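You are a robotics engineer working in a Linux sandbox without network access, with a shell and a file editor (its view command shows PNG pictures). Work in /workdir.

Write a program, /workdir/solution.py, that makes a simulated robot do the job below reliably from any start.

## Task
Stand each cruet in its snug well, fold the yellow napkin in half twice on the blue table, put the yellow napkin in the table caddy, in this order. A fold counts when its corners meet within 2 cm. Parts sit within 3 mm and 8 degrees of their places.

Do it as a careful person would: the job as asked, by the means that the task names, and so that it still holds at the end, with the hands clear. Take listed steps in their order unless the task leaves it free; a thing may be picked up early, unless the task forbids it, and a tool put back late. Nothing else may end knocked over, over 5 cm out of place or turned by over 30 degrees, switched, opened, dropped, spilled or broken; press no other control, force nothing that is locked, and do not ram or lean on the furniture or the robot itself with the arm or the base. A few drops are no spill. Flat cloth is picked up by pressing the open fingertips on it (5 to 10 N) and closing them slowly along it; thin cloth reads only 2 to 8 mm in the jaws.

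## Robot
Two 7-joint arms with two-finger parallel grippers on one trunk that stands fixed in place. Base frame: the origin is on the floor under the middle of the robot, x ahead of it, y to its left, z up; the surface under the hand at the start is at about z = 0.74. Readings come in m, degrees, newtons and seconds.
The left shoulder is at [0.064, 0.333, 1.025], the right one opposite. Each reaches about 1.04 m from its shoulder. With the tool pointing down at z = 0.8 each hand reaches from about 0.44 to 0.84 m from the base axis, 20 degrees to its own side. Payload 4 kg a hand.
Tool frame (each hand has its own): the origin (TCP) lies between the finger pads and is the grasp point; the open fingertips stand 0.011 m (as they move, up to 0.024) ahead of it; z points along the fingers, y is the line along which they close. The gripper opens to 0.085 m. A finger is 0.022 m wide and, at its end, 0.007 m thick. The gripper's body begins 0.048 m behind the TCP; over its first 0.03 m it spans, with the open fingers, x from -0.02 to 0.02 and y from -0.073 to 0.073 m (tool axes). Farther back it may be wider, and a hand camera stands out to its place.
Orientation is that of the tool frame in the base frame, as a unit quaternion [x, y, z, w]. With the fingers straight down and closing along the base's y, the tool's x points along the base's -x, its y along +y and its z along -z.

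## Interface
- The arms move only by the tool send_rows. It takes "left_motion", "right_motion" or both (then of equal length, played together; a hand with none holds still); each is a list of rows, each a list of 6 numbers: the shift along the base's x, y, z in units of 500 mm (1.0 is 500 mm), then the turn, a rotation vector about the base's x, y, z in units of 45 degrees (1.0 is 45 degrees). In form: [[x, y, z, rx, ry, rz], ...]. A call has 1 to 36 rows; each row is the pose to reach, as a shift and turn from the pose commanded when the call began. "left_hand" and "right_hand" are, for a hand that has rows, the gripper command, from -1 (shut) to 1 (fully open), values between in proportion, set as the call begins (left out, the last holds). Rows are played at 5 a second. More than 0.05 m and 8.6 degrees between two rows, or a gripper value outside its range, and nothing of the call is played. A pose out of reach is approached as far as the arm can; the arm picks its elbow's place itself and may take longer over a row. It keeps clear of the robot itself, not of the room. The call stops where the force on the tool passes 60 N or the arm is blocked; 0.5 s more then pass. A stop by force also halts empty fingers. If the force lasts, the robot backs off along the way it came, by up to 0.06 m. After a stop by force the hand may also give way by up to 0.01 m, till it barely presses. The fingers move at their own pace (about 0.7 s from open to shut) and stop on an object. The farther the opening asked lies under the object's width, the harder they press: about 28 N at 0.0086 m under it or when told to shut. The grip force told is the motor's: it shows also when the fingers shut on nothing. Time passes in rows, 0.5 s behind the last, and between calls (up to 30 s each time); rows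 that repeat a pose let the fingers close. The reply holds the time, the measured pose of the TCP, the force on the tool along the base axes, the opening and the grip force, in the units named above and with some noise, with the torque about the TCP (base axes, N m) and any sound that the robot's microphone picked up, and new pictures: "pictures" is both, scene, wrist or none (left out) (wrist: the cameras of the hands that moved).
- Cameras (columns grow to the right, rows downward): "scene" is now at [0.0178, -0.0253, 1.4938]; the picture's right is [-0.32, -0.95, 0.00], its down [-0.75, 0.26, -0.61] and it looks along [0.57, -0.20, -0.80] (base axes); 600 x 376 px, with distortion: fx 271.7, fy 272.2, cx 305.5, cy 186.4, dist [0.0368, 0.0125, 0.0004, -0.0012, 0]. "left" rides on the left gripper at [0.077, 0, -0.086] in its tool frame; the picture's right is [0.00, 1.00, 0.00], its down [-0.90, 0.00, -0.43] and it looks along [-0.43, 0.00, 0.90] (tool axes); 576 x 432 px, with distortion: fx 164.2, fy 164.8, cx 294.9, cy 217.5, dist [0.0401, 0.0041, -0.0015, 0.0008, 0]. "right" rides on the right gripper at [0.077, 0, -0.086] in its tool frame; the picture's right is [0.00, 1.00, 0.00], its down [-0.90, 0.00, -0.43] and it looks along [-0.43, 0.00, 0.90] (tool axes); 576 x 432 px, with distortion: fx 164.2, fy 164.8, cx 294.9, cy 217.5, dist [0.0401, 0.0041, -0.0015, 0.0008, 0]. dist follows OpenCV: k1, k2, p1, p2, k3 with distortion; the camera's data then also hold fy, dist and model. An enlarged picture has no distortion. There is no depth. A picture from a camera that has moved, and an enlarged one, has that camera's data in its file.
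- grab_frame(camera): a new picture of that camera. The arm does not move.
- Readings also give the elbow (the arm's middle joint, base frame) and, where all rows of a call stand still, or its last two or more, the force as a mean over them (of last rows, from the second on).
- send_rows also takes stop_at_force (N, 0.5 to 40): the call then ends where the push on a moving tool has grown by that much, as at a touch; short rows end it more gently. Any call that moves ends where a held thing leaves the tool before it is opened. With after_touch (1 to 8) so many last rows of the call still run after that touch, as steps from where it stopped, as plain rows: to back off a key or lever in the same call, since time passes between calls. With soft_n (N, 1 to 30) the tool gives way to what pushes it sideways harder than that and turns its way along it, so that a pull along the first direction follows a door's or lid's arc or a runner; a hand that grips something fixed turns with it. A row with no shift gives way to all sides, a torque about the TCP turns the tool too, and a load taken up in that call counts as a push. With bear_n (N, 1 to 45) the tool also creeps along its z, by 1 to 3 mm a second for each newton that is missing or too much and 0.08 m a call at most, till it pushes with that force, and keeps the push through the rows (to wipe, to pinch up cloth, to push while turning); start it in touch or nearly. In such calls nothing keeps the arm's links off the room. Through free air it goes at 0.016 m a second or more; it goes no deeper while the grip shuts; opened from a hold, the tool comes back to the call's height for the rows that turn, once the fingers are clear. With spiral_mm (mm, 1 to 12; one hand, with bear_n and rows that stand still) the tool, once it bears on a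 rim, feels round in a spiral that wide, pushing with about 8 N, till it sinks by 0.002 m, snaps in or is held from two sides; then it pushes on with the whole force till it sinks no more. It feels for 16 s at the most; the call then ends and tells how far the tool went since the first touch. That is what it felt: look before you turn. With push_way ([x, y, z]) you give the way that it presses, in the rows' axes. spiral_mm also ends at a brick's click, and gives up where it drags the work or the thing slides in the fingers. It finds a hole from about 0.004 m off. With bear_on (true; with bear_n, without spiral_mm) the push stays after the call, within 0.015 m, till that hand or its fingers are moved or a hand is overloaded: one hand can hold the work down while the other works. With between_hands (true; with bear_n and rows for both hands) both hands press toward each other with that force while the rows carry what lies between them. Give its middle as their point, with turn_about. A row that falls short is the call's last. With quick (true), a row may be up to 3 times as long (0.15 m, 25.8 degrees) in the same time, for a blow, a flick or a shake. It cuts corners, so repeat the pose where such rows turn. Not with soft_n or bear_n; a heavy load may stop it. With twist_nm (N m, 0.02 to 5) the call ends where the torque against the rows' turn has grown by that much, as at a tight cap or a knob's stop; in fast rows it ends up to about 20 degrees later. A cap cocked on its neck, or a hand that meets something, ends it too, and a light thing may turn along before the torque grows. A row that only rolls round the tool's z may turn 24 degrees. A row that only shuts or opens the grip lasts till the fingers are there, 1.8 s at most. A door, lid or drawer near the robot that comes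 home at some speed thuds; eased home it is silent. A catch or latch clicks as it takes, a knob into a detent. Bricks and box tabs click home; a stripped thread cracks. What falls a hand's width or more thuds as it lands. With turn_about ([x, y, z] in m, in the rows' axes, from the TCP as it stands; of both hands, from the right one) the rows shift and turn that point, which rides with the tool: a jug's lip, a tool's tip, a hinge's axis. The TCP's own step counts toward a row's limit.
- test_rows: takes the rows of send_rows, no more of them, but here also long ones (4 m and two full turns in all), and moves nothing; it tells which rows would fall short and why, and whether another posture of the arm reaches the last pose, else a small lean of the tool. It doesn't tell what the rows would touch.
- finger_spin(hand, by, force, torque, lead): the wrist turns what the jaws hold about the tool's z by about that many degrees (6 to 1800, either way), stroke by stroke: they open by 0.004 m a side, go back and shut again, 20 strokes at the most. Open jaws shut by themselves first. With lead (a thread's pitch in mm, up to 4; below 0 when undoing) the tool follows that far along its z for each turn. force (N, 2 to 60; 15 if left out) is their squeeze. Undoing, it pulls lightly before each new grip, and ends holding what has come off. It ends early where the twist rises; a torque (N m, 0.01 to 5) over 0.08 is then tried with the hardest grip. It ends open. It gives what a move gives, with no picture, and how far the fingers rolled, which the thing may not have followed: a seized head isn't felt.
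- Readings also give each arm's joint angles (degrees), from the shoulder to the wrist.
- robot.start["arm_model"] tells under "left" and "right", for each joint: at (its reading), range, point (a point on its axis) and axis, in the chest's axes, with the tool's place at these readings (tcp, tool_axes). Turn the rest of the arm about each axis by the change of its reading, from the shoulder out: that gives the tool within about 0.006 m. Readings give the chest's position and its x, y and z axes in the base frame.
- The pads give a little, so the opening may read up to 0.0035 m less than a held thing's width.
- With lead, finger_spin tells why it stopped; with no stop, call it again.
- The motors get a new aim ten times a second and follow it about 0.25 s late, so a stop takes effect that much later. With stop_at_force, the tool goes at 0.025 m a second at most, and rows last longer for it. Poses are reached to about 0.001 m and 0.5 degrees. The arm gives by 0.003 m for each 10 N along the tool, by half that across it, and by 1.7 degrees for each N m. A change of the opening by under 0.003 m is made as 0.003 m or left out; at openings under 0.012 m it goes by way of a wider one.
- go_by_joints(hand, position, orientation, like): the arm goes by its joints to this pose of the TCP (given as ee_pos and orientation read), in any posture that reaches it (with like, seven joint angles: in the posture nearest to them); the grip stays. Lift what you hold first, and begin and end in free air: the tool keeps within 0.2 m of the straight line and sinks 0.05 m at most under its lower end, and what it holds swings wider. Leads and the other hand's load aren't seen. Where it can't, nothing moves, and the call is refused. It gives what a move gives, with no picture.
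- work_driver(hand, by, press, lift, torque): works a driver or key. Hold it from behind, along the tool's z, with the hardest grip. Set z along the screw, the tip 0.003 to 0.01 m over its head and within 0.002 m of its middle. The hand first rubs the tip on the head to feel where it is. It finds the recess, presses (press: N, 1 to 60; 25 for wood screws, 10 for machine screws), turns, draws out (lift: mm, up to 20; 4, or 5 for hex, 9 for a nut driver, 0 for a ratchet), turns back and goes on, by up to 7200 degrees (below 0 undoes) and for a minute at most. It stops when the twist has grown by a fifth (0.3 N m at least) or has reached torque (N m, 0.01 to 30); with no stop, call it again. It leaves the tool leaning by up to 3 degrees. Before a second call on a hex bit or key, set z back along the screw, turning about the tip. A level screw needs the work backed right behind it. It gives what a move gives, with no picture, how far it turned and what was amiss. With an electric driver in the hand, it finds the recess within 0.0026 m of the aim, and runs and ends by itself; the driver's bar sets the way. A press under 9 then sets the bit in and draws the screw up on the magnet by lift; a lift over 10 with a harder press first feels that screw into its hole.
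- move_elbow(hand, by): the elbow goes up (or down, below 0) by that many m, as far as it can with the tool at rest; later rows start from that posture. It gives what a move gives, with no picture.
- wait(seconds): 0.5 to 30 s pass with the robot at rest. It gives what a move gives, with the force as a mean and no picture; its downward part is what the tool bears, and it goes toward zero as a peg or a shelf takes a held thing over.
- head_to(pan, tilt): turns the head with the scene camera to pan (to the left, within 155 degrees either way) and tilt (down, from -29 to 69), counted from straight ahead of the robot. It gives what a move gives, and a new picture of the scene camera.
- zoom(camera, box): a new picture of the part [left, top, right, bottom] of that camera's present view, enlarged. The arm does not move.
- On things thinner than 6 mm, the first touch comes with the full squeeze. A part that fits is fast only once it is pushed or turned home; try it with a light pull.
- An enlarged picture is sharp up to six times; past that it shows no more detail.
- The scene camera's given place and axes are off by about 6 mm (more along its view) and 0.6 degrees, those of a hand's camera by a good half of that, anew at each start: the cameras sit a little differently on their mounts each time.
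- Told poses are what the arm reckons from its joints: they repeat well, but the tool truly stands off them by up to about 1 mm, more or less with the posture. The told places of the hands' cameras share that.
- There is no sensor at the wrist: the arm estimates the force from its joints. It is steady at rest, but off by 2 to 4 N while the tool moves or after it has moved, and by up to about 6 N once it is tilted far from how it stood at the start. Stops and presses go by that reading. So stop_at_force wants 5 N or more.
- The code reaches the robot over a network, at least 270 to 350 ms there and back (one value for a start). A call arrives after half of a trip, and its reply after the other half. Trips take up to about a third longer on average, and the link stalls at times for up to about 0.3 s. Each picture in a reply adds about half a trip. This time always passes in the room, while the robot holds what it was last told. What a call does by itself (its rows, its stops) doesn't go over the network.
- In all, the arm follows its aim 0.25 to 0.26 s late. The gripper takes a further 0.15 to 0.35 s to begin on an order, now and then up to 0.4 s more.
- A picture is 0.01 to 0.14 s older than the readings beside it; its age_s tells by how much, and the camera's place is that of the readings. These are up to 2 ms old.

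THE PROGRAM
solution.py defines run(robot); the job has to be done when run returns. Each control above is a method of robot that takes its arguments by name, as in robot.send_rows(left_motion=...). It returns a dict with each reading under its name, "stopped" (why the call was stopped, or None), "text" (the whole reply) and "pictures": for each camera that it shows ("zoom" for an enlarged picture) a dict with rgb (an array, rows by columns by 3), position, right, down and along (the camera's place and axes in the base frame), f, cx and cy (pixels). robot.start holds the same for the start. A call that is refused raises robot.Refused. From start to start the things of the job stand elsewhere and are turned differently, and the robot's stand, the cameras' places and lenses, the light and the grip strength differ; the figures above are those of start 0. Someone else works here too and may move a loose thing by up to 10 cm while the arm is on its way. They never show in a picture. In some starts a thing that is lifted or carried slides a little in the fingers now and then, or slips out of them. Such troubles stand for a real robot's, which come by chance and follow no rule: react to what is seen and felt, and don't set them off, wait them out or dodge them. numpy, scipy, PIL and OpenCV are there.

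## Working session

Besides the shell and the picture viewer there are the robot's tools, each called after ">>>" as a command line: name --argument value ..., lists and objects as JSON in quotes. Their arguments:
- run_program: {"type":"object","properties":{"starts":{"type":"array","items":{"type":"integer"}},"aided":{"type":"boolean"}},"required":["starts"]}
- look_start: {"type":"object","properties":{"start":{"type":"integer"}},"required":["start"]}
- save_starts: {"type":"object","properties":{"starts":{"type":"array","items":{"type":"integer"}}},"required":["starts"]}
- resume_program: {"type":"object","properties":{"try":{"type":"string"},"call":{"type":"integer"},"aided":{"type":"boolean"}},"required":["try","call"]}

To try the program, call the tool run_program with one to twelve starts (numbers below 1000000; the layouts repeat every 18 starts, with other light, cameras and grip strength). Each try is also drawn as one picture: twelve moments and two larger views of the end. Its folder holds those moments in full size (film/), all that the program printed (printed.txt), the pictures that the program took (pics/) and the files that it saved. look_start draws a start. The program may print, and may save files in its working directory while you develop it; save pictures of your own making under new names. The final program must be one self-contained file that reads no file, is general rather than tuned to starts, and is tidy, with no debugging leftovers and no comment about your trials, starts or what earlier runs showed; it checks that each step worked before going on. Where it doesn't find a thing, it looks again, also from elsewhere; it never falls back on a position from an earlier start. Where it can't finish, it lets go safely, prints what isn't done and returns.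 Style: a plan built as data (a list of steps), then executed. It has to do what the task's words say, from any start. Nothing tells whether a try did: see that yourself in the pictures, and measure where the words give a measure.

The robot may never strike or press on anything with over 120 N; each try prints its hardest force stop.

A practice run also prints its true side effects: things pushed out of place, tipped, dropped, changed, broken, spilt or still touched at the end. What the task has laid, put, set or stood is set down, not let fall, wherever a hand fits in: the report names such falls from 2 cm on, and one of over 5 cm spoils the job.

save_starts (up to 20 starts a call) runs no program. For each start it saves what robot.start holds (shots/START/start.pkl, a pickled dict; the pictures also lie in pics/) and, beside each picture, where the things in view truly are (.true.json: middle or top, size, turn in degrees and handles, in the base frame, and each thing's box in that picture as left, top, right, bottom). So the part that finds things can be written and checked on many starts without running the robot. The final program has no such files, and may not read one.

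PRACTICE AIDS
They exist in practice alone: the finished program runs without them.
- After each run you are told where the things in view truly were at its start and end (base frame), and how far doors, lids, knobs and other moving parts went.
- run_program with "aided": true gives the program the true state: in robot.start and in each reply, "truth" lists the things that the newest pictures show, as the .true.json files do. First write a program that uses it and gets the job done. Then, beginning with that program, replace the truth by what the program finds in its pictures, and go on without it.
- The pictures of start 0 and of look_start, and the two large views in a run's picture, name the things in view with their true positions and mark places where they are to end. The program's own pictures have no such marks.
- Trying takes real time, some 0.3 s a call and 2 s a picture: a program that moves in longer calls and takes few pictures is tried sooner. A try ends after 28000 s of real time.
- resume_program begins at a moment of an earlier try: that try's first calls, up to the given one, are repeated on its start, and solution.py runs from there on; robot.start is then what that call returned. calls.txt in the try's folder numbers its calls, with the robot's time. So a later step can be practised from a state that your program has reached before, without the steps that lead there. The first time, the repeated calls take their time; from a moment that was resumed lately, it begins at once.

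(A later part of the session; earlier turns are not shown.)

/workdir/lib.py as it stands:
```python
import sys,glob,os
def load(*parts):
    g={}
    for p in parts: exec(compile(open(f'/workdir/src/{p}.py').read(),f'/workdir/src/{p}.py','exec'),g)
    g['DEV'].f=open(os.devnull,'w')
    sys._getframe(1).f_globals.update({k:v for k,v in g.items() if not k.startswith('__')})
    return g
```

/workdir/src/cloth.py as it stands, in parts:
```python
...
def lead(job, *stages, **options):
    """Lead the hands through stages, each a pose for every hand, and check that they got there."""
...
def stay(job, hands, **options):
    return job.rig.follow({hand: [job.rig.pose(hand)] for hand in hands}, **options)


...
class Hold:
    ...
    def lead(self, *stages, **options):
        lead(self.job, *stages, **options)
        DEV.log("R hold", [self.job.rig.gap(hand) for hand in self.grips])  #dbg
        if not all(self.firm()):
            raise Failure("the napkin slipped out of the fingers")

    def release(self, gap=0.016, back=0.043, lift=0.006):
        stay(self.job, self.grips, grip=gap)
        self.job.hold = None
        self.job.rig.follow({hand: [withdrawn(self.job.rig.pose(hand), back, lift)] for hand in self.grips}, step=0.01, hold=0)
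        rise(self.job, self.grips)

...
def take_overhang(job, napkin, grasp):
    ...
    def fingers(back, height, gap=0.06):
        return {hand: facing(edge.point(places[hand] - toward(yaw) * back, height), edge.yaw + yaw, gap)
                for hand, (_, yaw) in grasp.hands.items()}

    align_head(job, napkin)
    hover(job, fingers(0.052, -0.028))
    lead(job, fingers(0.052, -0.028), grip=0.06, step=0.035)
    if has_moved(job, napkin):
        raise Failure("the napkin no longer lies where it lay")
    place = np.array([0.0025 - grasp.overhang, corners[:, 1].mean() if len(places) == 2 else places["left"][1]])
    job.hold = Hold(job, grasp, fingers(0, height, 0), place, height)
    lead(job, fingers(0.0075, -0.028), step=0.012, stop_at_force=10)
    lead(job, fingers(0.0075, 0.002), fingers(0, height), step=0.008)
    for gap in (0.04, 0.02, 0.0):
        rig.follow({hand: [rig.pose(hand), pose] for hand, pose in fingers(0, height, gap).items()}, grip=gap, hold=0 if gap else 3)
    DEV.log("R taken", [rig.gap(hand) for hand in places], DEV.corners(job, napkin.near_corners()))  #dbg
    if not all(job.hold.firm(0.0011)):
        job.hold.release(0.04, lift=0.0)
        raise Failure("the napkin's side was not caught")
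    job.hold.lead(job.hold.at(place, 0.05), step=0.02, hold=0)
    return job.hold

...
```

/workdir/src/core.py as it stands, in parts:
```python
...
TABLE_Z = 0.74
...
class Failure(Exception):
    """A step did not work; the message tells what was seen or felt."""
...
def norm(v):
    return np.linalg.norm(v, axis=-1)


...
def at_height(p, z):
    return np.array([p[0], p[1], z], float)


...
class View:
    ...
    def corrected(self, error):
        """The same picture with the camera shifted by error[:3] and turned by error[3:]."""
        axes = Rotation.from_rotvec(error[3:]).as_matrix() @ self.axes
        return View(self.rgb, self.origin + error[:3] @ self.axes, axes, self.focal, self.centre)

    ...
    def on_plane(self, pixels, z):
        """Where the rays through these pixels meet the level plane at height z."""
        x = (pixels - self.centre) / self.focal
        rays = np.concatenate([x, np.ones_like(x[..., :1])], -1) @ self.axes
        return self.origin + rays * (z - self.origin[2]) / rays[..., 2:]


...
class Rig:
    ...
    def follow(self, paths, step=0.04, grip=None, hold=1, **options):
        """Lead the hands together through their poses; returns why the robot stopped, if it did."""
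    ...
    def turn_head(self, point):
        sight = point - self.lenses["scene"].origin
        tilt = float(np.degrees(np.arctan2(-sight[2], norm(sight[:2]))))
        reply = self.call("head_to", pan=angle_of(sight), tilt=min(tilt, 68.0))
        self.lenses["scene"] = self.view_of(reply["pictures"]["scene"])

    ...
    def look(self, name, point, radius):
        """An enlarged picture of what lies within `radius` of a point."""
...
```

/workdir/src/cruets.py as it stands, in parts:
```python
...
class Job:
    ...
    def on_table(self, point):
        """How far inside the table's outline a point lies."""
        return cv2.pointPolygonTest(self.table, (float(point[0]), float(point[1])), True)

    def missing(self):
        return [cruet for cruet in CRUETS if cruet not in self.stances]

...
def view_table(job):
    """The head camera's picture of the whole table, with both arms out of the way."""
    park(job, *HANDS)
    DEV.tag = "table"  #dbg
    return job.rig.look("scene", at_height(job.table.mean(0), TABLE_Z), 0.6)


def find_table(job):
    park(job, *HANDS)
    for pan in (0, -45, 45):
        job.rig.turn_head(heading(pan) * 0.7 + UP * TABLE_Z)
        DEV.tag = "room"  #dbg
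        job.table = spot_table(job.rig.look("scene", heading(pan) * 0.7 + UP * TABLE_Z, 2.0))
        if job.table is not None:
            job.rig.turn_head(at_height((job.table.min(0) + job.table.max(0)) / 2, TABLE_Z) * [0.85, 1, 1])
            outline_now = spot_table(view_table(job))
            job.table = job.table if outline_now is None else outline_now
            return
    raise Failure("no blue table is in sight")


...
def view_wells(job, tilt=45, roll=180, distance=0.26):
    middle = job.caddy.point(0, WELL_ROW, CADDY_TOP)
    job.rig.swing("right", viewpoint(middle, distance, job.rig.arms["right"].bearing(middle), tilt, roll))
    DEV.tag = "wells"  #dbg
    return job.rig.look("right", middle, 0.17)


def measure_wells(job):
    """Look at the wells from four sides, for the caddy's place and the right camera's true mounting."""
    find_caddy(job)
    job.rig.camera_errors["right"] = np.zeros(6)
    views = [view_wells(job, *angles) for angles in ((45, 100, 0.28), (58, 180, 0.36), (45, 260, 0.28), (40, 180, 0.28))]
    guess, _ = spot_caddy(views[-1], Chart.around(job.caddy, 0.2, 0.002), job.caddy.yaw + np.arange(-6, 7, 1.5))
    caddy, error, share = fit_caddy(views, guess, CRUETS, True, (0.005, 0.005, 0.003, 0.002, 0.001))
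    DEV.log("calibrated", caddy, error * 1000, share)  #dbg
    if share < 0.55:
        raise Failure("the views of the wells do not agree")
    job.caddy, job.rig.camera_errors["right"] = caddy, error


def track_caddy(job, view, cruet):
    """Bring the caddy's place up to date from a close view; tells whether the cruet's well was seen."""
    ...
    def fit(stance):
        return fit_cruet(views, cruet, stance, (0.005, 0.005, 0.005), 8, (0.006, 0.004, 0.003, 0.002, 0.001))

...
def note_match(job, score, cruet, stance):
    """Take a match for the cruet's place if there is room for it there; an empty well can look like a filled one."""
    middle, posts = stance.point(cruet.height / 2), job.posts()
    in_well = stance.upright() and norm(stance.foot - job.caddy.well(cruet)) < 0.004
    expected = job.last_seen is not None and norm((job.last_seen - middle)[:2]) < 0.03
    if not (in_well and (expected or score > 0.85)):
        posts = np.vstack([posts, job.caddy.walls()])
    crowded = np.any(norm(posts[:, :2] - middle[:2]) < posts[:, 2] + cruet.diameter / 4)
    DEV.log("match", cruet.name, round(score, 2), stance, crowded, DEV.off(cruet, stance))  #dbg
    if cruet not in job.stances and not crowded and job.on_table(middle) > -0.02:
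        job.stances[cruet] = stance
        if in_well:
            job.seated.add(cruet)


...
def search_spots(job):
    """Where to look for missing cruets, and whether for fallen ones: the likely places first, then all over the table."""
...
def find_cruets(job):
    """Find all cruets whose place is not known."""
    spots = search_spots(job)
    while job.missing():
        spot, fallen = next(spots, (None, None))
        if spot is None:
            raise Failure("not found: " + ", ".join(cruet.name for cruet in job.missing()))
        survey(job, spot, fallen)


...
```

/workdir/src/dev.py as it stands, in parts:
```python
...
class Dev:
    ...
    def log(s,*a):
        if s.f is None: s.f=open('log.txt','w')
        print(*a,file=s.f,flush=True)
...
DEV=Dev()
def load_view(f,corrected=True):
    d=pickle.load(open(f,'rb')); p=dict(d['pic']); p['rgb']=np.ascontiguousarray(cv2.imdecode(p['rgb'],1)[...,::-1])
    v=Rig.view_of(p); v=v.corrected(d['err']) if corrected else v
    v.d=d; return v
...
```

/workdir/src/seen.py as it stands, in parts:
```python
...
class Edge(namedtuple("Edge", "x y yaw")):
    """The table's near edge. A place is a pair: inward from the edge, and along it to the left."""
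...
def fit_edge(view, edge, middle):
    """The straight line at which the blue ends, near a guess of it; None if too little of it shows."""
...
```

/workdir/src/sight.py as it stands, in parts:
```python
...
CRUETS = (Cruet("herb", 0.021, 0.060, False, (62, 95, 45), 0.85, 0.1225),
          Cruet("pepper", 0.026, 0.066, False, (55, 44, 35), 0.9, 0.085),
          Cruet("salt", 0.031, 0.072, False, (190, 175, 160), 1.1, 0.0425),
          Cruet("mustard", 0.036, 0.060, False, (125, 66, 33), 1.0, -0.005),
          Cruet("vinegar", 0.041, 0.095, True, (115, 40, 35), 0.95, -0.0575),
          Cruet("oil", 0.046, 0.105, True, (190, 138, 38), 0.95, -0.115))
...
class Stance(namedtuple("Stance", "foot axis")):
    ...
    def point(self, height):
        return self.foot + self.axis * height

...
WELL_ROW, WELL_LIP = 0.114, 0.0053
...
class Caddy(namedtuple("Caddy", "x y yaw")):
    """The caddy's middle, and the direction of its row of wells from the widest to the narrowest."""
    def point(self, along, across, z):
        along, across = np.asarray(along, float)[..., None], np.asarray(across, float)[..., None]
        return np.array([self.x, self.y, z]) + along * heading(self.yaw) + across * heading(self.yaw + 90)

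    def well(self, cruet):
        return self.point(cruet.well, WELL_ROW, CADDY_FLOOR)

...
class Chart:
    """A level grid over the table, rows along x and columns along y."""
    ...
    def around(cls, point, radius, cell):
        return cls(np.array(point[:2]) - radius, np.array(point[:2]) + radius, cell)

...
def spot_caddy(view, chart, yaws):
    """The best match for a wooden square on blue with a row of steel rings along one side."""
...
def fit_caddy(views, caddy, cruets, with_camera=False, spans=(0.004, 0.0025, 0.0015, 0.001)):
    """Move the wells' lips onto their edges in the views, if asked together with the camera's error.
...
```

```bash
cd /workdir; python - <<'E'
s=open('src/cruets.py').read()
s=s.replace('''    guess, _ = spot_caddy(views[-1], Chart.around(job.caddy, 0.2, 0.002), job.caddy.yaw + np.arange(-6, 7, 1.5))
    caddy, error, share = fit_caddy(views, guess, CRUETS, True, (0.005, 0.005, 0.003, 0.002, 0.001))
    DEV.log("calibrated", caddy, error * 1000, share)  #dbg
    if share < 0.55:''','''    guesses = [spot_caddy(view, Chart.around(job.caddy, 0.25, 0.002), job.caddy.yaw + np.arange(-6, 7, 1.5))[0] for view in views]
    fits = [fit_caddy(views, guess, CRUETS, True, (0.006, 0.005, 0.005, 0.003, 0.002, 0.001)) for guess in guesses]
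    caddy, error, share = max(fits, key=lambda fit: fit[2])
    DEV.log("calibrated", caddy, error * 1000, share)  #dbg
    if share < 0.65:''')
s=s.replace('''    """Find all cruets whose place is not known."""
    spots = search_spots(job)
''','''    """Find all cruets whose place is not known; where one was lost, the caddy may have moved as well."""
    if job.missing() and job.last_seen is not None:
        view = view_wells(job, 25, 180, 0.38)
        any(track_caddy(job, view, cruet) for cruet in CRUETS[::-1])
    spots = search_spots(job)
''')
s=s.replace("norm(stance.foot - job.caddy.well(cruet)) < 0.004","norm(stance.foot - job.caddy.well(cruet)) < 0.005")
s=s.replace('''    return job.rig.look("scene", at_height(job.table.mean(0), TABLE_Z), 0.6)''','''    return job.rig.look("scene", at_height(job.table.mean(0), TABLE_Z), norm(job.table - job.table.mean(0)).max())''')
s=s.replace("job.rig.turn_head(at_height((job.table.min(0) + job.table.max(0)) / 2, TABLE_Z) * [0.85, 1, 1])","job.rig.turn_head(at_height(job.table.mean(0), TABLE_Z) * [0.82, 1, 1])")
s=s.replace("not crowded and job.on_table(middle) > -0.02","not crowded and job.on_table(middle) > -0.04")
open('src/cruets.py','w').write(s)
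E
cat runs/038_start395/printed.txt; grep -n "^R\|STOP" runs/038_start395/log.txt | cut -c1-230 | tail -62
```

```text
stand cruet 1 of 6 in its well: the herb cruet has shifted in the fingers
fold [353, 172] c1-c0 [7, -5, 1] c2-c3 [1, -5, 0]
fold [181, 180] c1-c0 [9, -4, 0] c2-c3 [-3, -1, 1] c3-c0 [0, -2, 1] spread 12
put the napkin in the caddy: the left hand did not get to its place: out of reach
fold [188, 179] c1-c0 [9, 0, 0] c2-c3 [162, -159, -11] c3-c0 [6, -4, 11] spread 234
Done: the cruets stand in their wells and the folded napkin lies in the caddy.
261:R spread 3.4 [[145, -326], [161, -638]] true [[292, -270, 2], [145, -322, 1], [163, -620, 1], [280, -571, 1]]
262:R tips right 0.2
270:R spread 5.9 [[70, -215], [-11, -537]] true [[325, -250, 1], [68, -219, 1], [-12, -538, 1], [252, -549, 1]]
271:R tips left 0.177
272:R tips right 0.392
282:R spread 0.6 [[17, -224], [8, -559]] true [[350, -243, 1], [17, -231, 1], [8, -561, 1], [257, -531, 1]]
283:R stretch [41, -249] [266, -508] [343, 393]
284:R tips left 0.23
285:R tips right 0.281
295:R spread -5.6 [[25, -236], [43, -570]] true [[360, -235, 1], [26, -245, 1], [43, -572, 1], [308, -553, 1]]
296:R tips left 0.211
297:R tips right 0.381
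307:R spread -4.9 [[-16, -227], [-16, -564]] true [[318, -239, 1], [-18, -236, 0], [-18, -566, -5], [253, -549, 1]]
313:R bare 0
319:R taken [0.0015, 0.0015] [[-16, -227], [-16, -564]] true [[318, -239, 1], [-14, -238, 20], [-14, -562, 22], [253, -549, 1]]
321:R hold [0.0015, 0.0015]
323:R hold [0.0015, 0.0015]
325:R hang [[-7, -228, 45], [-53, -237, 378], [-52, -561, 380], [-38, -547, 58]]
327:R hold [0.0015, 0.0015]
329:R lower [[46, -213], [42, -553]] true [[43, -215, 1], [238, -237, 150], [239, -562, 152], [36, -537, 18]]
331:R hold [0.0015, 0.0015]
333:R laid [[20, -211, 1], [31, -217, 23], [50, -541, 27], [45, -539, 11]]
340:R fold [353, 172] c1-c0 [7, -5, 1] c2-c3 [1, -5, 0]
350:R edge [0, 354] [[17, -335], [13, -461]] [[17, -315], [11, -481]] true [[350, -297, 1], [345, -304, 2], [16, -318, 2], [21, -317, 2]]
358:R edge [316, 317] [[-19, -332], [-22, -455]] [[-20, -312], [-26, -475]] true [[313, -286, 1], [307, -293, 2], [-23, -314, -6], [-19, -313, -5]]
364:R bare 0
370:R taken [0.002, 0.002] [[-20, -312], [-26, -475]] true [[313, -286, 1], [307, -293, 2], [-17, -317, 26], [-12, -317, 23]]
372:R hold [0.002, 0.002]
374:R hold [0.002, 0.002]
376:R hang [[-38, -302, 44], [-26, -306, 52], [-47, -318, 381], [-45, -319, 377]]
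378:R hold [0.002, 0.002]
380:R lower [[57, -287], [54, -461]] true [[54, -288, 1], [63, -293, 1], [241, -319, 156], [245, -319, 153]]
382:R hold [0.002, 0.002]
384:R laid [[48, -291, 1], [57, -295, 1], [52, -298, 31], [57, -298, 27]]
391:R fold [181, 180] c1-c0 [9, -4, 0] c2-c3 [-3, -1, 1] c3-c0 [0, -2, 1] spread 12
399:R edge [0, 221] [[45, -310], [42, -438]] [[45, -290], [41, -458]] true [[48, -291, 1], [57, -295, 1], [45, -294, 3], [48, -293, 2]]
407:R edge [148, 146] [[-27, -253], [-28, -377]] [[-28, -233], [-30, -397]] true [[-29, -232, -6], [-20, -236, -4], [-32, -235, -4], [-29, -234, -4]]
413:R bare 0
416:R FAIL put the napkin in the caddy the left hand did not get to its place: out of reach
417:291 send_rows t 716.2 {'left_hand': -0.48235294117647065} left [0.3779, -0.2701, 0.7428] F [-1.1, 4.5, 2.5] gap 0.0323 q [70, 66, -18, 87, 103, 58, -51] STOP stopped in row 2 (left hand): the arm was blocked (hand on something
419:292 send_rows t 718.1 {} left [0.376, -0.2685, 0.7419] F [2.7, 1.5, 3.3] gap 0.0308 q [72, 67, -16, 90, 108, 60, -59] STOP stopped in row 4 (left hand): the force on the tool passed its limit at 65 N (the readings are from aft
421:293 send_rows t 719.6 {} left [0.3765, -0.2685, 0.7426] F [1.1, 0.0, 1.0] gap 0.0308 q [70, 66, -16, 91, 109, 56, -58] STOP stopped in row 4 (left hand): the force on the tool passed its limit at 80 N (the readings are from af
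423:294 send_rows t 721.0 {} left [0.3768, -0.268, 0.7433] F [1.6, 1.8, 0.7] gap 0.0308 q [70, 65, -16, 92, 110, 54, -58] right [0.3303, -0.7199, 1.08] F [1.0, 0.4, -0.8] gap 0.0851 q [-78, 27, -38, 71, 16, 87, -8] STOP stopped in
425:295 send_rows t 722.7 {} left [0.3765, -0.2675, 0.865] F [-0.2, 1.5, 1.6] gap 0.0205 q [68, 50, -19, 94, 97, 52, -42] STOP stopped in row 4 (left hand): the held thing left the tool; the commanded pose is now the measured one
437:R edge [0, 132] [[-21, -240], [-32, -361]] [[-21, -220], [-28, -381]] true [[-31, -221, -12], [-23, -223, -11], [49, -316, 4], [38, -304, 14]]
451:R edge [0, 181] [[2, -243], [2, -372]] [[2, -223], [2, -392]] true [[3, -226, 1], [11, -227, 1], [85, -309, 9], [5, -229, 12]]
465:R edge [0, 199] [[18, -242], [20, -371]] [[17, -222], [20, -391]] true [[21, -226, 1], [29, -227, 1], [106, -305, 12], [23, -229, 12]]
479:R edge [148, 149] [[-28, -243], [-27, -367]] [[-29, -223], [-29, -387]] true [[-27, -225, -3], [-19, -226, -2], [53, -306, 17], [-26, -228, 11]]
488:R bare 0
499:R taken [0.0029] [[-29, -223], [-29, -387]] true [[-23, -229, 26], [-15, -231, 20], [59, -302, 8], [-18, -232, 36]]
504:R hold [0.0024]
507:R hold [0.0024]
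510:R hold [0.0024]
512:R caddy [ 0.012 -0.008  4.5  ] 0.93
513:R option (3, 0, 0, 20, 0.117, 0)
516:R hold [0.0024]
518:R caddy [ 0.004 -0.002  0.   ] 0.41
523:R hold [0.0029]
525:R laid [[116, 37, 48], [122, 37, 39], [269, -114, 8], [123, 32, 54]]
537:R caddy [-0.002 -0.002  0.   ] 1.29
538:R fold [188, 179] c1-c0 [9, 0, 0] c2-c3 [162, -159, -11] c3-c0 [6, -4, 11] spread 234
539:R bay [-88, -83] [87, 98]
```

```bash
cd /workdir; sed -n 405,430p runs/038_start395/log.txt | cut -c1-520; sed -n 480,500p runs/038_start395/log.txt | cut -c1-260
```

```text
282 go_by_joints t 688.5 {'hand': 'right'} right [0.4715, -0.3155, 1.0139] F [-0.5, 1.1, -1.8] gap 0.0851 q [-45, 17, -59, 103, 19, 58, -21] 
283 zoom right edge
R edge [148, 146] [[-27, -253], [-28, -377]] [[-28, -233], [-30, -397]] true [[-29, -232, -6], [-20, -236, -4], [-32, -235, -4], [-29, -234, -4]]
284 zoom scene f3H
285 go_by_joints t 692.7 {'hand': 'right'} right [0.3296, -0.7204, 1.0801] F [-0.1, 2.4, -2.3] gap 0.0851 q [-78, 27, -38, 71, 16, 87, -8] 
286 go_by_joints t 701.7 {'hand': 'left'} left [0.3458, -0.26, 0.9293] F [0.1, 2.3, 2.7] gap 0.0161 q [70, 47, -26, 91, 90, 66, -35] 
287 send_rows t 704.0 {'left_hand': 0.4117647058823528} left [0.3451, -0.2594, 0.747] F [0.5, 1.4, 2.3] gap 0.0601 q [73, 66, -19, 91, 103, 63, -57] 
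288 zoom scene f3HH
R bare 0
289 send_rows t 707.4 {'stop_at_force': 10} left [0.3881, -0.2734, 0.7467] F [-2.2, 3.2, 4.0] gap 0.0596 q [70, 67, -18, 86, 104, 59, -52] 
290 send_rows t 709.7 {} left [0.389, -0.2743, 0.7508] F [4.0, -13.3, -22.7] gap 0.0605 q [69, 66, -18, 86, 103, 58, -50] 
R FAIL put the napkin in the caddy the left hand did not get to its place: out of reach
291 send_rows t 716.2 {'left_hand': -0.48235294117647065} left [0.3779, -0.2701, 0.7428] F [-1.1, 4.5, 2.5] gap 0.0323 q [70, 66, -18, 87, 103, 58, -51] STOP stopped in row 2 (left hand): the arm was blocked (hand on something outside); the commanded pose is now the measured one
      stops so far: 1
292 send_rows t 718.1 {} left [0.376, -0.2685, 0.7419] F [2.7, 1.5, 3.3] gap 0.0308 q [72, 67, -16, 90, 108, 60, -59] STOP stopped in row 4 (left hand): the force on the tool passed its limit at 65 N (the readings are from after the stop); the commanded pose is now the measured one
      stops so far: 2, the hardest at 65 N
293 send_rows t 719.6 {} left [0.3765, -0.2685, 0.7426] F [1.1, 0.0, 1.0] gap 0.0308 q [70, 66, -16, 91, 109, 56, -58] STOP stopped in row 4 (left hand): the force on the tool passed its limit at 80 N (the readings are from after the stop); the commanded pose is now the measured one
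      stops so far: 3, the hardest at 80 N
294 send_rows t 721.0 {} left [0.3768, -0.268, 0.7433] F [1.6, 1.8, 0.7] gap 0.0308 q [70, 65, -16, 92, 110, 54, -58] right [0.3303, -0.7199, 1.08] F [1.0, 0.4, -0.8] gap 0.0851 q [-78, 27, -38, 71, 16, 87, -8] STOP stopped in row 3 (left hand): the force on the tool passed its limit at 90 N (the readings are from after the stop); the commanded pose is now the measured one
      stops so far: 4, the hardest at 90 N
295 send_rows t 722.7 {} left [0.3765, -0.2675, 0.865] F [-0.2, 1.5, 1.6] gap 0.0205 q [68, 50, -19, 94, 97, 52, -42] STOP stopped in row 4 (left hand): the held thing left the tool; the commanded pose is now the measured one
      stops so far: 4, the hardest at 90 N
296 go_by_joints t 731.7 {'hand': 'left'} left [0.3202, 0.4194, 1.0994] F [0.3, -0.3, 1.2] gap 0.0205 q [-113, 16, -110, 100, 15, 85, -20] 
      stops so far: 4, the hardest at 90 N
297 zoom scene table
caddy Caddy(x=np.float64(0.6239999964237213), y=np.float64(-0.04599999999999993), yaw=272.8428610111725) 1.092349
323 zoom scene f3H
324 go_by_joints t 778.4 {'hand': 'right'} right [0.3298, -0.7202, 1.0802] F [-0.3, 1.5, -1.0] gap 0.0851 q [-78, 27, -38, 71, 16, 88, -8] 
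      stops so far: 4, the hardest at 90 N
325 go_by_joints t 787.4 {'hand': 'left'} left [0.3449, -0.2494, 0.9296] F [1.0, 1.4, 2.4] gap 0.0205 q [69, 46, -26, 93, 90, 66, -37] 
      stops so far: 4, the hardest at 90 N
326 send_rows t 789.6 {'left_hand': 0.4117647058823528} left [0.3455, -0.2493, 0.7465] F [2.7, 2.8, 4.1] gap 0.0605 q [73, 66, -19, 93, 104, 64, -58] 
      stops so far: 4, the hardest at 90 N
327 zoom scene f3HH
R bare 0
328 send_rows t 793.0 {'stop_at_force': 10} left [0.3875, -0.263, 0.7473] F [-0.3, 1.7, 3.8] gap 0.0605 q [69, 66, -18, 88, 105, 60, -53] 
      stops so far: 4, the hardest at 90 N
329 send_rows t 795.2 {} left [0.3948, -0.2658, 0.7836] F [-1.4, 3.6, 3.5] gap 0.0605 q [68, 63, -19, 89, 103, 59, -50] 
      stops so far: 4, the hardest at 90 N
330 send_rows t 796.9 {'left_hand': -0.05882352941176472} left [0.3863, -0.2625, 0.7774] F [1.7, 2.1, 3.2] gap 0.0405 q [69, 63, -19, 90, 103, 60, -52] 
      stops so far: 4, the hardest at 90 N
331 send_rows t 798.5 {'left_hand': -0.5294117647058824} left [0.3796, -0.261, 0.7707] F [0.5, 1.7, 3.0] gap 0.0205 q [70, 64, -19, 90, 103, 60, -52] 
      stops so far: 4, the hardest at 90 N
332 send_rows t 800.8 {'left_hand': -1.0} left [0.3738, -0.2597, 0.765] F [1.6, 3.4, 5.6] gap 0.0029 q [71, 64, -18, 90, 104, 61, -54] 
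      stops so far: 4, the hardest at 90 N
R taken [0.0029] [[-29, -223], [-29, -387]] true [[-23, -229, 26], [-15, -231, 20], [59, -302, 8], [-18, -232, 36]]
333 send_rows t 802.0 {} left [0.3721, -0.2572, 0.801] F [0.5, 3.4, 1.9] gap 0.0024 q [70, 60, -20, 92, 100, 61, -49] 
```

```bash
cd /workdir; cat > t_edge.py <<'E'
from lib import *
g=load('core','dev','sight','seen','cruets'); DEV.save=False
seen=set(); rows=[]
for d in sorted(glob.glob('runs/03[3-8]*'))[::-1]:
    n=int(d.split('start')[1]); fs=sorted(glob.glob(f'{d}/v*_edge.pkl')+glob.glob(f'{d}/v*_spread.pkl'))
    if n in seen or not fs: continue
    x0=0.388 if n%18 in(2,3,5,11,17) else 0.438; es=[]
    for f in fs[:1]+fs[-2:]:
        v=load_view(f)
        if not np.any(v.d['err']): continue
        y=v.on_plane(np.array(v.rgb.shape[1::-1])/2,0.74)[1]; e=fit_edge(v,Edge(x0,0,0),y)
        if e is not None: es.append((e.point((0,y))[0]-x0,e.yaw/1000))
    if not es: continue
    seen.add(n); rows.append(es[-1])
    w=sorted(glob.glob(f'{d}/v*_wells.pkl'))[:4]; views=[load_view(f) for f in w]
    T=[t for t in views[-1].d['truth'] if t['name']=='table caddy'][0]; T=Caddy(*T['centre'][:2],T['yaw'])
    c=fit_caddy([load_view(f,False).corrected(v.d['err']) for f in w],T,CRUETS)[0]
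    print(d[5:],(np.array(es)*1000).round(1).tolist(),((c.point(0,WELL_ROW,0)-T.point(0,WELL_ROW,0))*1000).round(1)[:2],(v.d['err']*1000).round().astype(int))
print(np.mean(rows,0)*1000,np.std(rows,0)*1000)
E
python t_edge.py | cut -c1-170 | head -50
```

```text
038_start395 [[4.5, -0.4], [4.6, -0.4], [4.8, -0.4]] [2.1 2.3] [-3  1  6 -1 -6 -4]
038_start392 [[1.7, -0.4], [2.3, -0.4], [1.8, -0.4]] [-0.8  0.5] [ 2  1  5 -8  6 -6]
038_start389 [[2.1, -0.4], [2.2, -0.4], [2.3, -0.4]] [ 1.1 -0.7] [ 1  0 -2  0  0 -3]
038_start387 [[3.6, 0.3], [3.1, 0.4], [3.2, 0.4]] [4.5 1.4] [ 0 -3  8 -1 11  6]
038_start386 [[1.6, -0.2], [1.8, -0.2], [2.0, -0.3]] [-0.1  0.8] [ 1  3  0 -6  4 -4]
038_start383 [[4.7, -0.2], [4.8, -0.2], [4.8, -0.2]] [2.8 2.3] [  1  -1  -3   6   9 -10]
038_start380 [[2.5, -0.0], [2.4, -0.1], [2.5, -0.0]] [0.4 1.9] [ 0  0 -4  4 -2 -4]
038_start378 [[3.6, -0.7], [3.2, -0.7], [3.1, -0.7]] [0.5 0.6] [ -1   0  -1   2   0 -14]
037_start339 [[1.3, -0.3], [1.7, -0.4], [1.4, -0.3]] [-2.6 -2.1] [-3  4 -2 -4  1 -6]
037_start332 [[2.3, -0.3], [2.5, -0.4], [2.3, -0.3]] [-0.4  0.9] [ 0  3 -1 -3  9 -4]
037_start328 [[2.3, -0.2], [2.6, -0.3], [2.6, -0.2]] [1.2 1.4] [ 1  4  3  2  6 -6]
037_start327 [[2.5, -0.1], [2.6, -0.0], [2.7, -0.1]] [-2.2 -0.6] [ 0  3  4 -6 -7 -2]
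036_start375 [[4.6, -0.3], [4.8, -0.4], [5.3, -0.4]] [ 0.6 -0.2] [ 1 -2  0  4 -2 -6]
036_start368 [[3.0, 0.1], [3.0, 0.0], [2.8, 0.0]] [1.7 0.1] [ 0  2  0 -6 -3 -5]
036_start364 [[1.7, -0.6], [1.6, -0.7], [1.6, -0.6]] [-0.4 -1. ] [ -1   5   6 -10   5 -12]
036_start363 [[2.2, -0.2], [2.2, -0.2], [2.3, -0.2]] [-2.2  0. ] [ 1  0  0  1 -2 -7]
036_start357 [[1.2, -0.6], [1.5, -0.6], [1.6, -0.7]] [-1.7 -0.9] [-1 -1 -3 -2 -2 -6]
036_start350 [[3.5, -0.2], [3.5, -0.3], [4.4, -0.4]] [1.6 0.7] [ 1  4  5 -3  8 -7]
036_start346 [[4.2, -0.5], [4.4, -0.5], [4.4, -0.4]] [1.8 1.3] [ -3   3  -4  -6  -9 -12]
036_start345 [[0.9, -0.1], [1.0, -0.2], [1.2, -0.2]] [-3.  -0.9] [ 0 -1 -7  1 -2  0]
035_start8 [[1.7, -0.2], [1.7, -0.2], [1.7, -0.2]] [0.1 1.1] [ 0  0  2  1  7 -6]
035_start7 [[2.2, -0.3], [1.8, -0.3], [2.2, -0.3]] [-1.6  1.5] [ 0  2  1 -5  0 -7]
035_start4 [[1.5, 0.1], [1.6, 0.1], [1.9, 0.1]] [-0.8  0.7] [ 3  3 -6 -1 -1 -7]
035_start31 [[4.3, -0.1], [4.6, -0.1], [4.6, -0.1]] [2.6 0.3] [ 1  0 -5  9  3  0]
035_start3 [[0.7, -0.2], [0.7, -0.2], [0.6, -0.2]] [-4.5  0.9] [ 0  1 -2  2 -2  4]
035_start29 [[3.5, -0.1], [3.5, -0.0], [3.1, -0.1]] [ 2.6 -0.8] [-1 -2  2  1 -5 -8]
035_start224 [[2.5, -0.1], [2.2, -0.1], [2.6, -0.1]] [-0.1  2.5] [-1 -3  1  2  6 -8]
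035_start219 [[2.6, -0.2], [2.7, -0.2], [2.8, -0.2]] [-3.   1.6] [-1  2 -8  1 -6 -5]
035_start16 [[2.4, -0.3], [2.5, -0.3], [2.8, -0.2]] [1.2 0.8] [-2  0  4 -1 -2 -4]
035_start15 [[3.5, -0.4], [3.4, -0.4], [3.4, -0.5]] [-0.1 -3. ] [ 0 -2 -1 -2  2 -8]
035_start13 [[5.2, 0.4], [5.2, 0.4], [4.9, 0.4]] [ 3.  -0.1] [ 4  2  9 -1 -5  6]
035_start1 [[4.0, -0.4], [4.4, -0.3], [4.1, -0.4]] [ 0.3 -0.1] [ 2 -3 -2 -4  5 -3]
[ 2.8769 -0.2406] [1.2055 0.2427]
```

```bash
cd /workdir; python - <<'E'
s=open('src/cloth.py').read()
s=s.replace('''    lead(job, fingers(0.0075, -0.028), step=0.012, stop_at_force=10)
    lead(job, fingers(0.0075, 0.002), fingers(0, height), step=0.008)
''','''    for back in (0.0095, 0.0135):
        lead(job, fingers(back, -0.028), step=0.012, stop_at_force=10)
        if not rig.follow({hand: [pose] for hand, pose in fingers(back, 0.003).items()}, step=0.008, hold=0, stop_at_force=10):
            break
    else:
        raise Failure("a finger catches under the table's edge")
    lead(job, fingers(0, height), step=0.008)
''')
s=s.replace('''        stay(self.job, self.grips, grip=gap)
        self.job.hold = None''','''        stay(self.job, self.grips, grip=max(gap, *map(self.job.rig.gap, self.grips)))
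        self.job.hold = None''')
open('src/cloth.py','w').write(s)
E
grep -n "^R" runs/038_start386/log.txt | grep -v "slide\|hold\|tips" | cut -c1-230 | head -24; cat nv.py; ls runs/038_start386/n*.jpg | head -20
```

```text
208:R FAIL stand cruet 6 of 6 in its well the oil cruet slipped out of the fingers
219:R choice oil lying room [288] at [705, -519, 775] yaw 81 tilt -20 lean 0 stands at 70 {'name': 'oil cruet', 'centre': [0.708, -0.503, 0.769], 'size': [0.046, 0.046, 0.105], 'yaw': -9.0, 'tilt': 90, 'foot_top_z': [0.737, 0.801]
234:R choice oil held room [14] at [577, -21, 783] yaw 16 tilt 70 lean 0 stands at 70 {'name': 'oil cruet', 'centre': [0.707, -0.503, 0.769], 'size': [0.046, 0.046, 0.105], 'yaw': -9.0, 'tilt': 90, 'foot_top_z': [0.737, 0.801]}
275:R lane Edge(x=np.float64(0.44141603847485256), y=np.float64(0.005449582452063495), yaw=np.float64(-0.2111991131915193)) -0.503862487995097 -0.10186248799509667 -0.30286248799509685
279:R spread -13.7 [[137, -243], [81, -711]] true [[274, -191, 1], [138, -243, 1], [148, -547, 8], [302, -484, 14]]
288:R spread 0.3 [[69, -127], [7, -449]] true [[312, -169, 1], [68, -131, 1], [36, -445, 1], [291, -468, 1]]
300:R spread -3.8 [[17, -135], [9, -464]] true [[324, -162, 1], [16, -141, 1], [40, -455, 1], [295, -459, 1]]
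301:R stretch [41, -161] [272, -424] [350, 393]
313:R spread -5.3 [[17, -138], [24, -480]] true [[353, -146, 1], [17, -143, 1], [43, -468, 1], [313, -471, 17]]
325:R spread -5.8 [[-16, -132], [-11, -468]] true [[318, -146, 1], [-18, -139, -5], [-7, -467, -38], [284, -475, 10]]
331:R bare 0
337:R taken [0.0017, 0.002] [[-16, -132], [-11, -468]] true [[315, -144, 1], [-18, -149, 20], [-3, -467, -2], [284, -475, 9]]
343:R hang [[-28, -149, 48], [-55, -151, 380], [-41, -470, 348], [-40, -480, 79]]
347:R lower [[34, -148], [65, -489]] true [[34, -151, 1], [234, -151, 151], [252, -472, 125], [66, -481, 1]]
351:R laid [[37, -151, 1], [40, -159, 25], [86, -475, 2], [65, -483, 1]]
358:R fold [356, 167] c1-c0 [0, -2, 0] c2-c3 [26, 8, 1]
368:R edge [0, 350] [[11, -253], [5, -365]] [[11, -233], [2, -385]] true [[343, -209, 1], [341, -209, 2], [21, -268, 2], [12, -242, 1]]
376:R edge [320, 319] [[-19, -247], [-19, -356]] [[-21, -227], [-22, -376]] true [[311, -190, 1], [308, -190, 1], [-11, -261, 1], [-18, -235, -10]]
382:R bare 0
388:R taken [0.0028, 0.0025] [[-21, -227], [-22, -376]] true [[310, -190, 1], [308, -190, 1], [-11, -264, 10], [-15, -238, 22]]
394:R hang [[-58, -201, 52], [-20, -195, 52], [-49, -266, 365], [-48, -239, 379]]
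398:R lower [[54, -191], [56, -368]] true [[53, -211, 1], [59, -195, 1], [247, -266, 140], [243, -240, 153]]
402:R laid [[44, -217, 1], [48, -199, 1], [57, -233, 14], [53, -207, 26]]
409:R fold [193, 189] c1-c0 [4, 17, 0] c2-c3 [9, -30, 3] c3-c0 [3, 14, 0] spread 34
import sys,glob,re,cv2,numpy as np
# usage: nv.py runglob tagregex W cols  (napkin charts)
fs=[f for d in sorted(glob.glob(f'runs/{sys.argv[1]}'),key=lambda d:(d[:8],int(re.findall(r'start(\d+)',d)[0]))) for f in sorted(glob.glob(d+'/n*.jpg')) if re.search(sys.argv[2],f.split('/')[-1][:-4])]
W=int(sys.argv[3]); cols=int(sys.argv[4]); rows=[]
for f in fs:
    im=cv2.imread(f)[80:,130:-130]; im=cv2.resize(im,(W,W*8//9),interpolation=cv2.INTER_AREA); cv2.putText(im,f.split('start')[1][:-4],(3,12),0,0.42,(0,255,0),1); rows.append(im)
while len(rows)%cols: rows.append(rows[0]*0)
cv2.imwrite('my/a.png',np.vstack([np.hstack(rows[i:i+cols]) for i in range(0,len(rows),cols)])); print(len(fs))
runs/038_start386/n185_table.jpg
runs/038_start386/n187_table.jpg
runs/038_start386/n190_spread.jpg
runs/038_start386/n197_spread.jpg
runs/038_start386/n206_spread.jpg
runs/038_start386/n215_spread.jpg
runs/038_start386/n224_spread.jpg
runs/038_start386/n225_f1H.jpg
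runs/038_start386/n239_f1HHH.jpg
runs/038_start386/n247_done.jpg
runs/038_start386/n249_turn.jpg
runs/038_start386/n256_edge.jpg
runs/038_start386/n263_edge.jpg
runs/038_start386/n264_f2H.jpg
runs/038_start386/n278_f2HHH.jpg
runs/038_start386/n286_done.jpg
runs/038_start386/n290_table.jpg
runs/038_start386/n292_edge.jpg
runs/038_start386/n299_edge.jpg
runs/038_start386/n300_f3H.jpg
```

```bash
cd /workdir; python nv.py 038_start386 "spread|n247" 520 3; ls -d runs/*_start{8,26,44,62,224,242,260,278,332,350,368,386} 2>/dev/null | tr '\n' ' '
```

```text
6
runs/013_start26 runs/028_start8 runs/029_start8 runs/030_start8 runs/032_start224 runs/034_start224 runs/034_start8 runs/035_start224 runs/035_start8 runs/036_start332 runs/036_start350 runs/036_start368 runs/037_start332 runs/038_start386 
```

View /workdir/my/a.png

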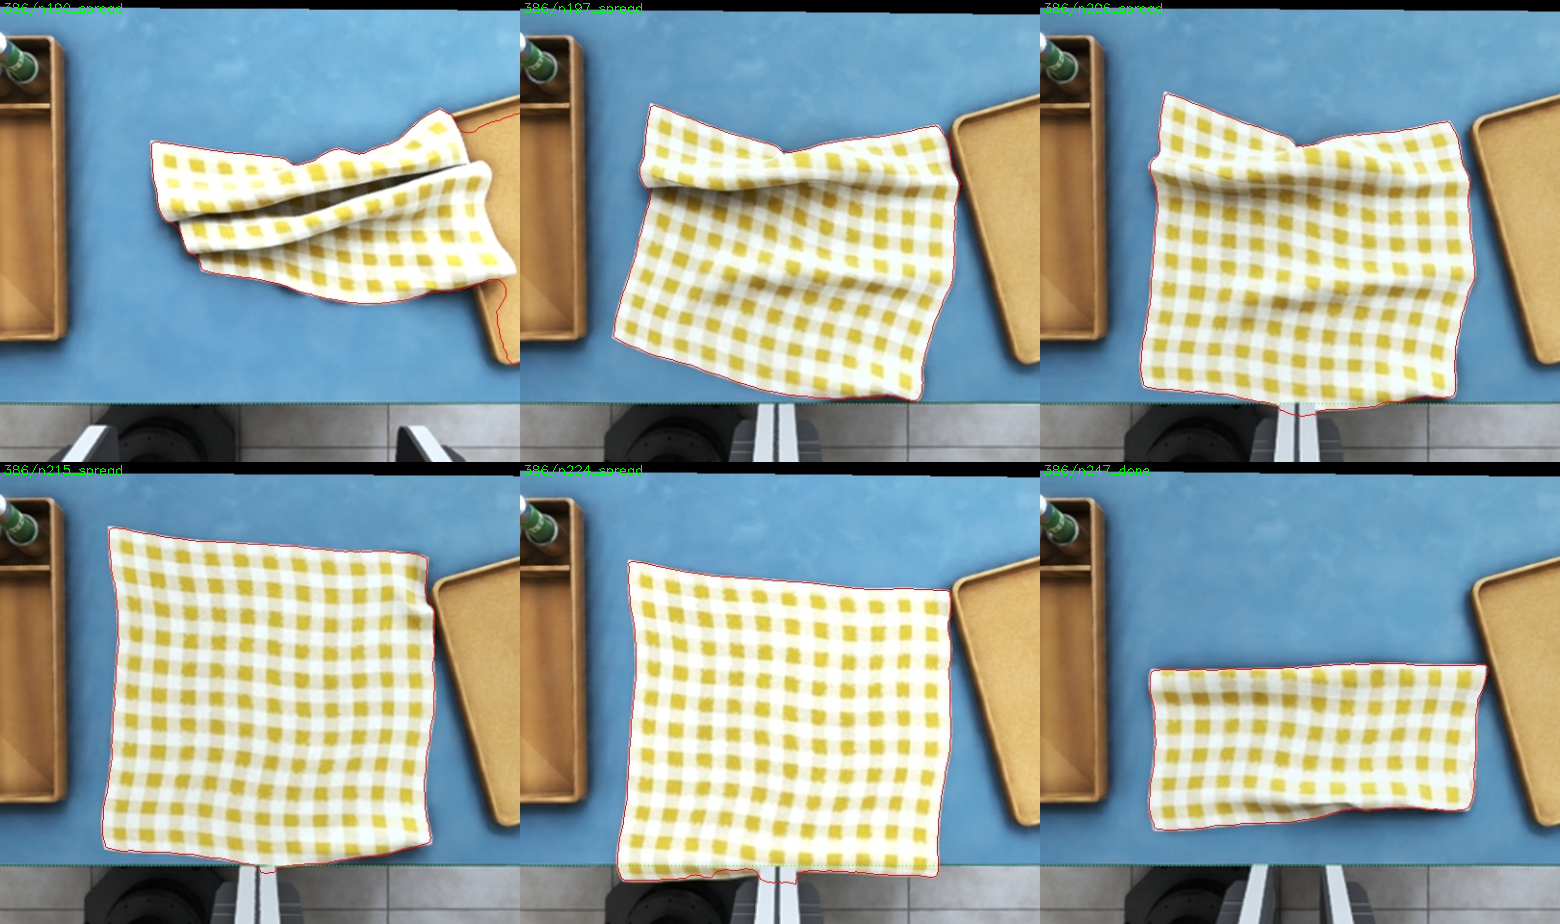

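```bash
cd /workdir; cat > t_tuck.py <<'E'
import glob,re,sys,numpy as np
for d in sorted(sum([glob.glob(f'runs/{p}') for p in sys.argv[1].split(',')],[])):
    out=[]
    try: L=open(d+'/log.txt').read().split('\n')
    except: continue
    for l in L:
        m=re.match(r'R spread (\S+) (\[\[.*?\]\]) true (.*)',l)
        if m:
            e,t=np.array(eval(m[2])),np.array(eval(m[3]))
            out.append(f"{e[0][0]},{e[1][0]}"+''.join(f" <{s}{t[i+1][0]-e[i][0]},z{t[i+1][2]}>" for i,s in enumerate('LR') if t[i+1][0]-e[i][0]>8 or t[i+1][2]<-16))
        if l.startswith('R stretch'): out.append('S')
        if l.startswith('R fold'): out.append('=> '+l[7:]); break
    if out: print(d[5:],int(d.split('start')[1])%18,' | '.join(out))
E
python t_tuck.py "035*,036*,037*,038*" | cut -c1-220
```

```text
035_start1 1 202,67 | 85,1 <R-27,z-20> | 19,-6 | S | 24,28 | -15,-16 | => [354, 170] c1-c0 [7, -1, 1] c2-c3 [-4, -3, 2]
035_start13 13 190,100 | 78,-19 | 17,-6 | S | 21,28 | -14,-15 | => [355, 170] c1-c0 [8, -1, 1] c2-c3 [-2, -3, 2]
035_start15 15 172,87 | 78,-18 | 17,8 | S | 23,41 | -15,-15 | => [355, 171] c1-c0 [8, -2, 1] c2-c3 [-3, -3, 1]
035_start16 16 180,66 | 80,-3 <R-20,z-26> | 17,-5 | S | 18,23 | -15,-17 | => [355, 170] c1-c0 [7, -1, 1] c2-c3 [-1, -2, 1]
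035_start219 3 172,88 | 70,11 | 17,13 | S | 24,47 | -15,-15 | => [355, 170] c1-c0 [9, -1, 1] c2-c3 [-1, -2, 1]
035_start224 8 138,78 <R66,z7> | 69,2 <R26,z1> | 17,11 <R25,z1> | S | 17,24 <R15,z1> | -17,-6 <R1,z-31> | 27,5 | S | 34,13 | -13,2 | -14,3 | 29,26 | S | 35,33 | -16,-1 | => [353, 171] c1-c0 [-5, -2, 0] c2-c3 [-10, -3, 0]
035_start29 11 173,87 | 75,-9 | 18,12 | S | 17,42 | -14,-14 | => [354, 171] c1-c0 [8, -1, 1] c2-c3 [-3, 0, 2]
035_start3 3 173,88 | 74,-4 | 16,12 | S | 23,46 | -15,-16 | => [355, 171] c1-c0 [10, -2, 1] c2-c3 [-4, -2, 1]
035_start31 13 189,99 | 81,-21 | 20,-5 | S | 26,31 | -15,-18 | => [355, 172] c1-c0 [10, -2, 1] c2-c3 [-2, -2, 2]
035_start4 4 117,20 | 95,-10 <R-2,z-70> | 18,-8 <R-1,z-69> | S | 21,31 | -14,-16 | => [355, 171] c1-c0 [1, -2, 1] c2-c3 [-9, -3, 0]
035_start7 7 146,34 | 73,-10 <R-12,z-40> | 19,-4 <R-14,z-29> | S | 22,27 | -14,-16 | => [351, 171] c1-c0 [6, -3, 1] c2-c3 [-3, -1, 2]
035_start8 8 137,80 <R65,z7> | 70,8 <R28,z1> | 17,10 <R27,z1> | S | 16,22 <R18,z1> | -15,-8 <R4,z-31>
036_start327 3 172,88 | 73,-5 | 13,12 | S | 16,40 | -17,-14 | => [357, 171] c1-c0 [8, 0, 0] c2-c3 [-8, -2, 4]
036_start328 4 117,20 | 94,-10 <R-3,z-69> | 19,-8 <R1,z-69> | S | 23,29 | -15,-15 | => [355, 170] c1-c0 [7, -3, 1] c2-c3 [-4, -4, 1]
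036_start332 8 138,143 | 69,8 <R30,z1> | 18,11 <R28,z1> | S | 18,28 <R18,z1> | -9,-9 <R4,z-35> | 27,2 | S | 30,10 | -15,3 | -15,3 | 27,25 | S | 29,33 | -14,2 | -28,2 <L13,z0> | 29,29 | S | 34,34 | -15,2 | => [357, 172] c
036_start339 15 173,87 | 77,-30 <R13,z-1> | 16,20 | S | 23,53 | 14,15 | -14,-24 <R10,z0> | => [354, 173] c1-c0 [9, -3, 1] c2-c3 [-4, -2, 9]
036_start345 3 173,88 | 74,-4 | 15,10 | S | 15,36 | -14,-15 | => [353, 173] c1-c0 [9, -4, 1] c2-c3 [0, -5, 4]
036_start346 4 117,20 | 93,-8 <R-7,z-66> | 20,-3 <R-8,z-68> | S | 19,33 | -16,-15 | => [350, 171] c1-c0 [8, -4, 1] c2-c3 [1, -3, 0]
036_start350 8 137,143 | 70,2 <R26,z1> | 17,8 <R29,z1> | S | 17,23 <R16,z1> | -16,-9 <R4,z-32> | 29,0 | S | 30,8 | -13,2 | -25,3 <L10,z0> | 30,23 | S | 33,28 | -14,-2 | => [349, 170] c1-c0 [0, -6, 0] c2-c3 [5, -5, 2]
036_start357 15 173,89 | 78,-18 | 17,7 | S | 25,42 | -16,-14 | => [353, 170] c1-c0 [8, -5, 1] c2-c3 [0, -4, 2]
036_start363 3 173,89 | 71,-3 | 15,13 | S | 14,39 | -16,-16 | => [353, 169] c1-c0 [5, -5, 1] c2-c3 [-1, -6, 4]
036_start364 4 117,21 | 94,-12 <R-1,z-65> | 18,-8 <R1,z-67> | S | 18,29 | -15,-15 | => [353, 169] c1-c0 [7, -4, 1] c2-c3 [-1, -5, 1]
036_start368 8 137,143 | 71,5 <R25,z1> | 18,8 <R27,z1> | S | 18,20 <R16,z1> | -17,-16 <R2,z-32> | -20,0 <R-11,z-32> | 25,5 | S | 28,12 | -14,-29 <R11,z-4> | => [348, 170] c1-c0 [5, -5, 1] c2-c3 [1, -3, 0]
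036_start375 15 173,88 | 77,-18 | 17,12 | S | 26,49 | -16,-14 | => [348, 170] c1-c0 [6, -6, 1] c2-c3 [1, -5, 4]
037_start327 3 173,87 | 72,-2 | 16,12 | S | 19,41 | -16,-15 | => [354, 170] c1-c0 [3, -3, 1] c2-c3 [-7, -4, 0]
037_start328 4 117,20 | 94,-13 <R-1,z-66> | 20,-8 <R-2,z-67> | S | 21,30 | -16,-16 | => [356, 172] c1-c0 [4, -3, 1] c2-c3 [-6, -2, 1]
037_start332 8 138,143 | 68,12 <R27,z1> | 17,9 <R30,z1> | S | 16,28 <R18,z1> | -11,-9 <R4,z-35> | 27,0 | S | 32,10 | -15,2 | => [357, 171] c1-c0 [1, 0, 1] c2-c3 [-12, 0, 0]
037_start339 15 171,86 | 79,-30 <R10,z-2> | 16,19 | S | 22,50 | 16,17 | -15,-28 <R12,z-1> | => [355, 171] c1-c0 [8, -4, 1] c2-c3 [-2, -4, 1]
038_start378 0 208,70 | 82,-18 | 16,2 | S | 22,31 | -18,-16 | => [353, 171] c1-c0 [5, -5, 1] c2-c3 [-1, -6, 4]
038_start380 2 116,60 | 78,-4 <R-20,z-27> | 17,-2 | S | 24,27 | -16,-16 | => [356, 169] c1-c0 [2, -4, 1] c2-c3 [-8, -4, 1]
038_start383 5 139,32 | 84,-15 <R-6,z-53> | 18,-11 <R-6,z-45> | S | 18,21 | -16,-17 | => [354, 170] c1-c0 [3, -2, 1] c2-c3 [-6, -2, 1]
038_start386 8 137,81 <R67,z8> | 69,7 <R29,z1> | 17,9 <R31,z1> | S | 17,24 <R19,z1> | -16,-11 <R4,z-38> | => [356, 167] c1-c0 [0, -2, 0] c2-c3 [26, 8, 1]
038_start387 9 265,115 | 74,-6 | 18,11 | S | 23,50 | 16,18 | -16,-16 | => [356, 172] c1-c0 [6, -1, 1] c2-c3 [-5, -1, 2]
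038_start389 11 174,87 | 71,-3 | 16,10 | S | 20,39 | -16,-14 | => [357, 171] c1-c0 [5, -2, 1] c2-c3 [-8, -3, 1]
038_start392 14 159,95 | 69,-13 | 15,11 | S | 19,38 | -17,-15 | => [354, 170] c1-c0 [5, -3, 1] c2-c3 [-6, -5, 3]
038_start395 17 145,161 | 70,-11 | 17,8 | S | 25,43 | -16,-16 | => [353, 172] c1-c0 [7, -5, 1] c2-c3 [1, -5, 0]
```

```bash
cd /workdir; cat src/x11.py; cat src/x15.py; python nv.py "03[5-8]*" "n0[0-9][0-9]_spread" 300 6; python - <<'E'
import glob,cv2,numpy as np,re
best={}
for d in sorted(glob.glob('/workdir/runs/03*')):
    fs=sorted(glob.glob(d+'/n*_spread.jpg'))
    if fs: best[int(d.split('start')[1])%18]=fs[0]
rows=[]
for k in sorted(best):
    im=cv2.imread(best[k])[100:,60:-60]; im=cv2.resize(im,(400,270),interpolation=cv2.INTER_AREA); cv2.putText(im,str(k),(3,22),0,0.8,(0,255,0),2); rows.append(im)
while len(rows)%4: rows.append(rows[0]*0)
cv2.imwrite('/workdir/my/a.png',np.vstack([np.hstack(rows[i:i+4]) for i in range(0,len(rows),4)])); print(sorted(best))
E
```

```text
def fake_seated(job):
    job.stances = {c: None for c in CRUETS}; job.seated = set(CRUETS)
def build_plan():
    return [Step("table", find_table, (), 2), Step("wells", measure_wells, (), 3), Step("fake", fake_seated, (), 1),
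        Step("find the napkin", find_napkin, (), 3),
        Step("fold the napkin in half", fold_once, (), 4),
        Step("check the first fold", check_fold, (FIRST_FOLD,), 2),
        Step("turn the folded napkin", turn_strip, (), 3),
        Step("fold the napkin in half again", fold_again, (), 4),
        Step("check the second fold", check_fold, (SECOND_FOLD,), 2),
        Step("put the napkin in the caddy", put_in_caddy, (), 4),
        Step("check the napkin in the caddy", check_caddy, (), 2)]
_v = start_no() // 18 % 3
FIRST_FOLD = FIRST_FOLD._replace(skew=(2, 4, 2)[_v], allowance=(-0.008, (0.007, 0.007, 0.004)[_v]))
SECOND_FOLD.grasp.hands["left"] = ((-0.024, -35, 248), (-0.03, -35, 248), (-0.03, -35, 238))[_v]
CORNER_GRASP.hands["left"] = (-0.042, -18, (270, 259, 259)[_v])
94
[0, 1, 2, 3, 4, 5, 6, 7, 8, 9, 10, 11, 13, 14, 15, 16, 17]
```

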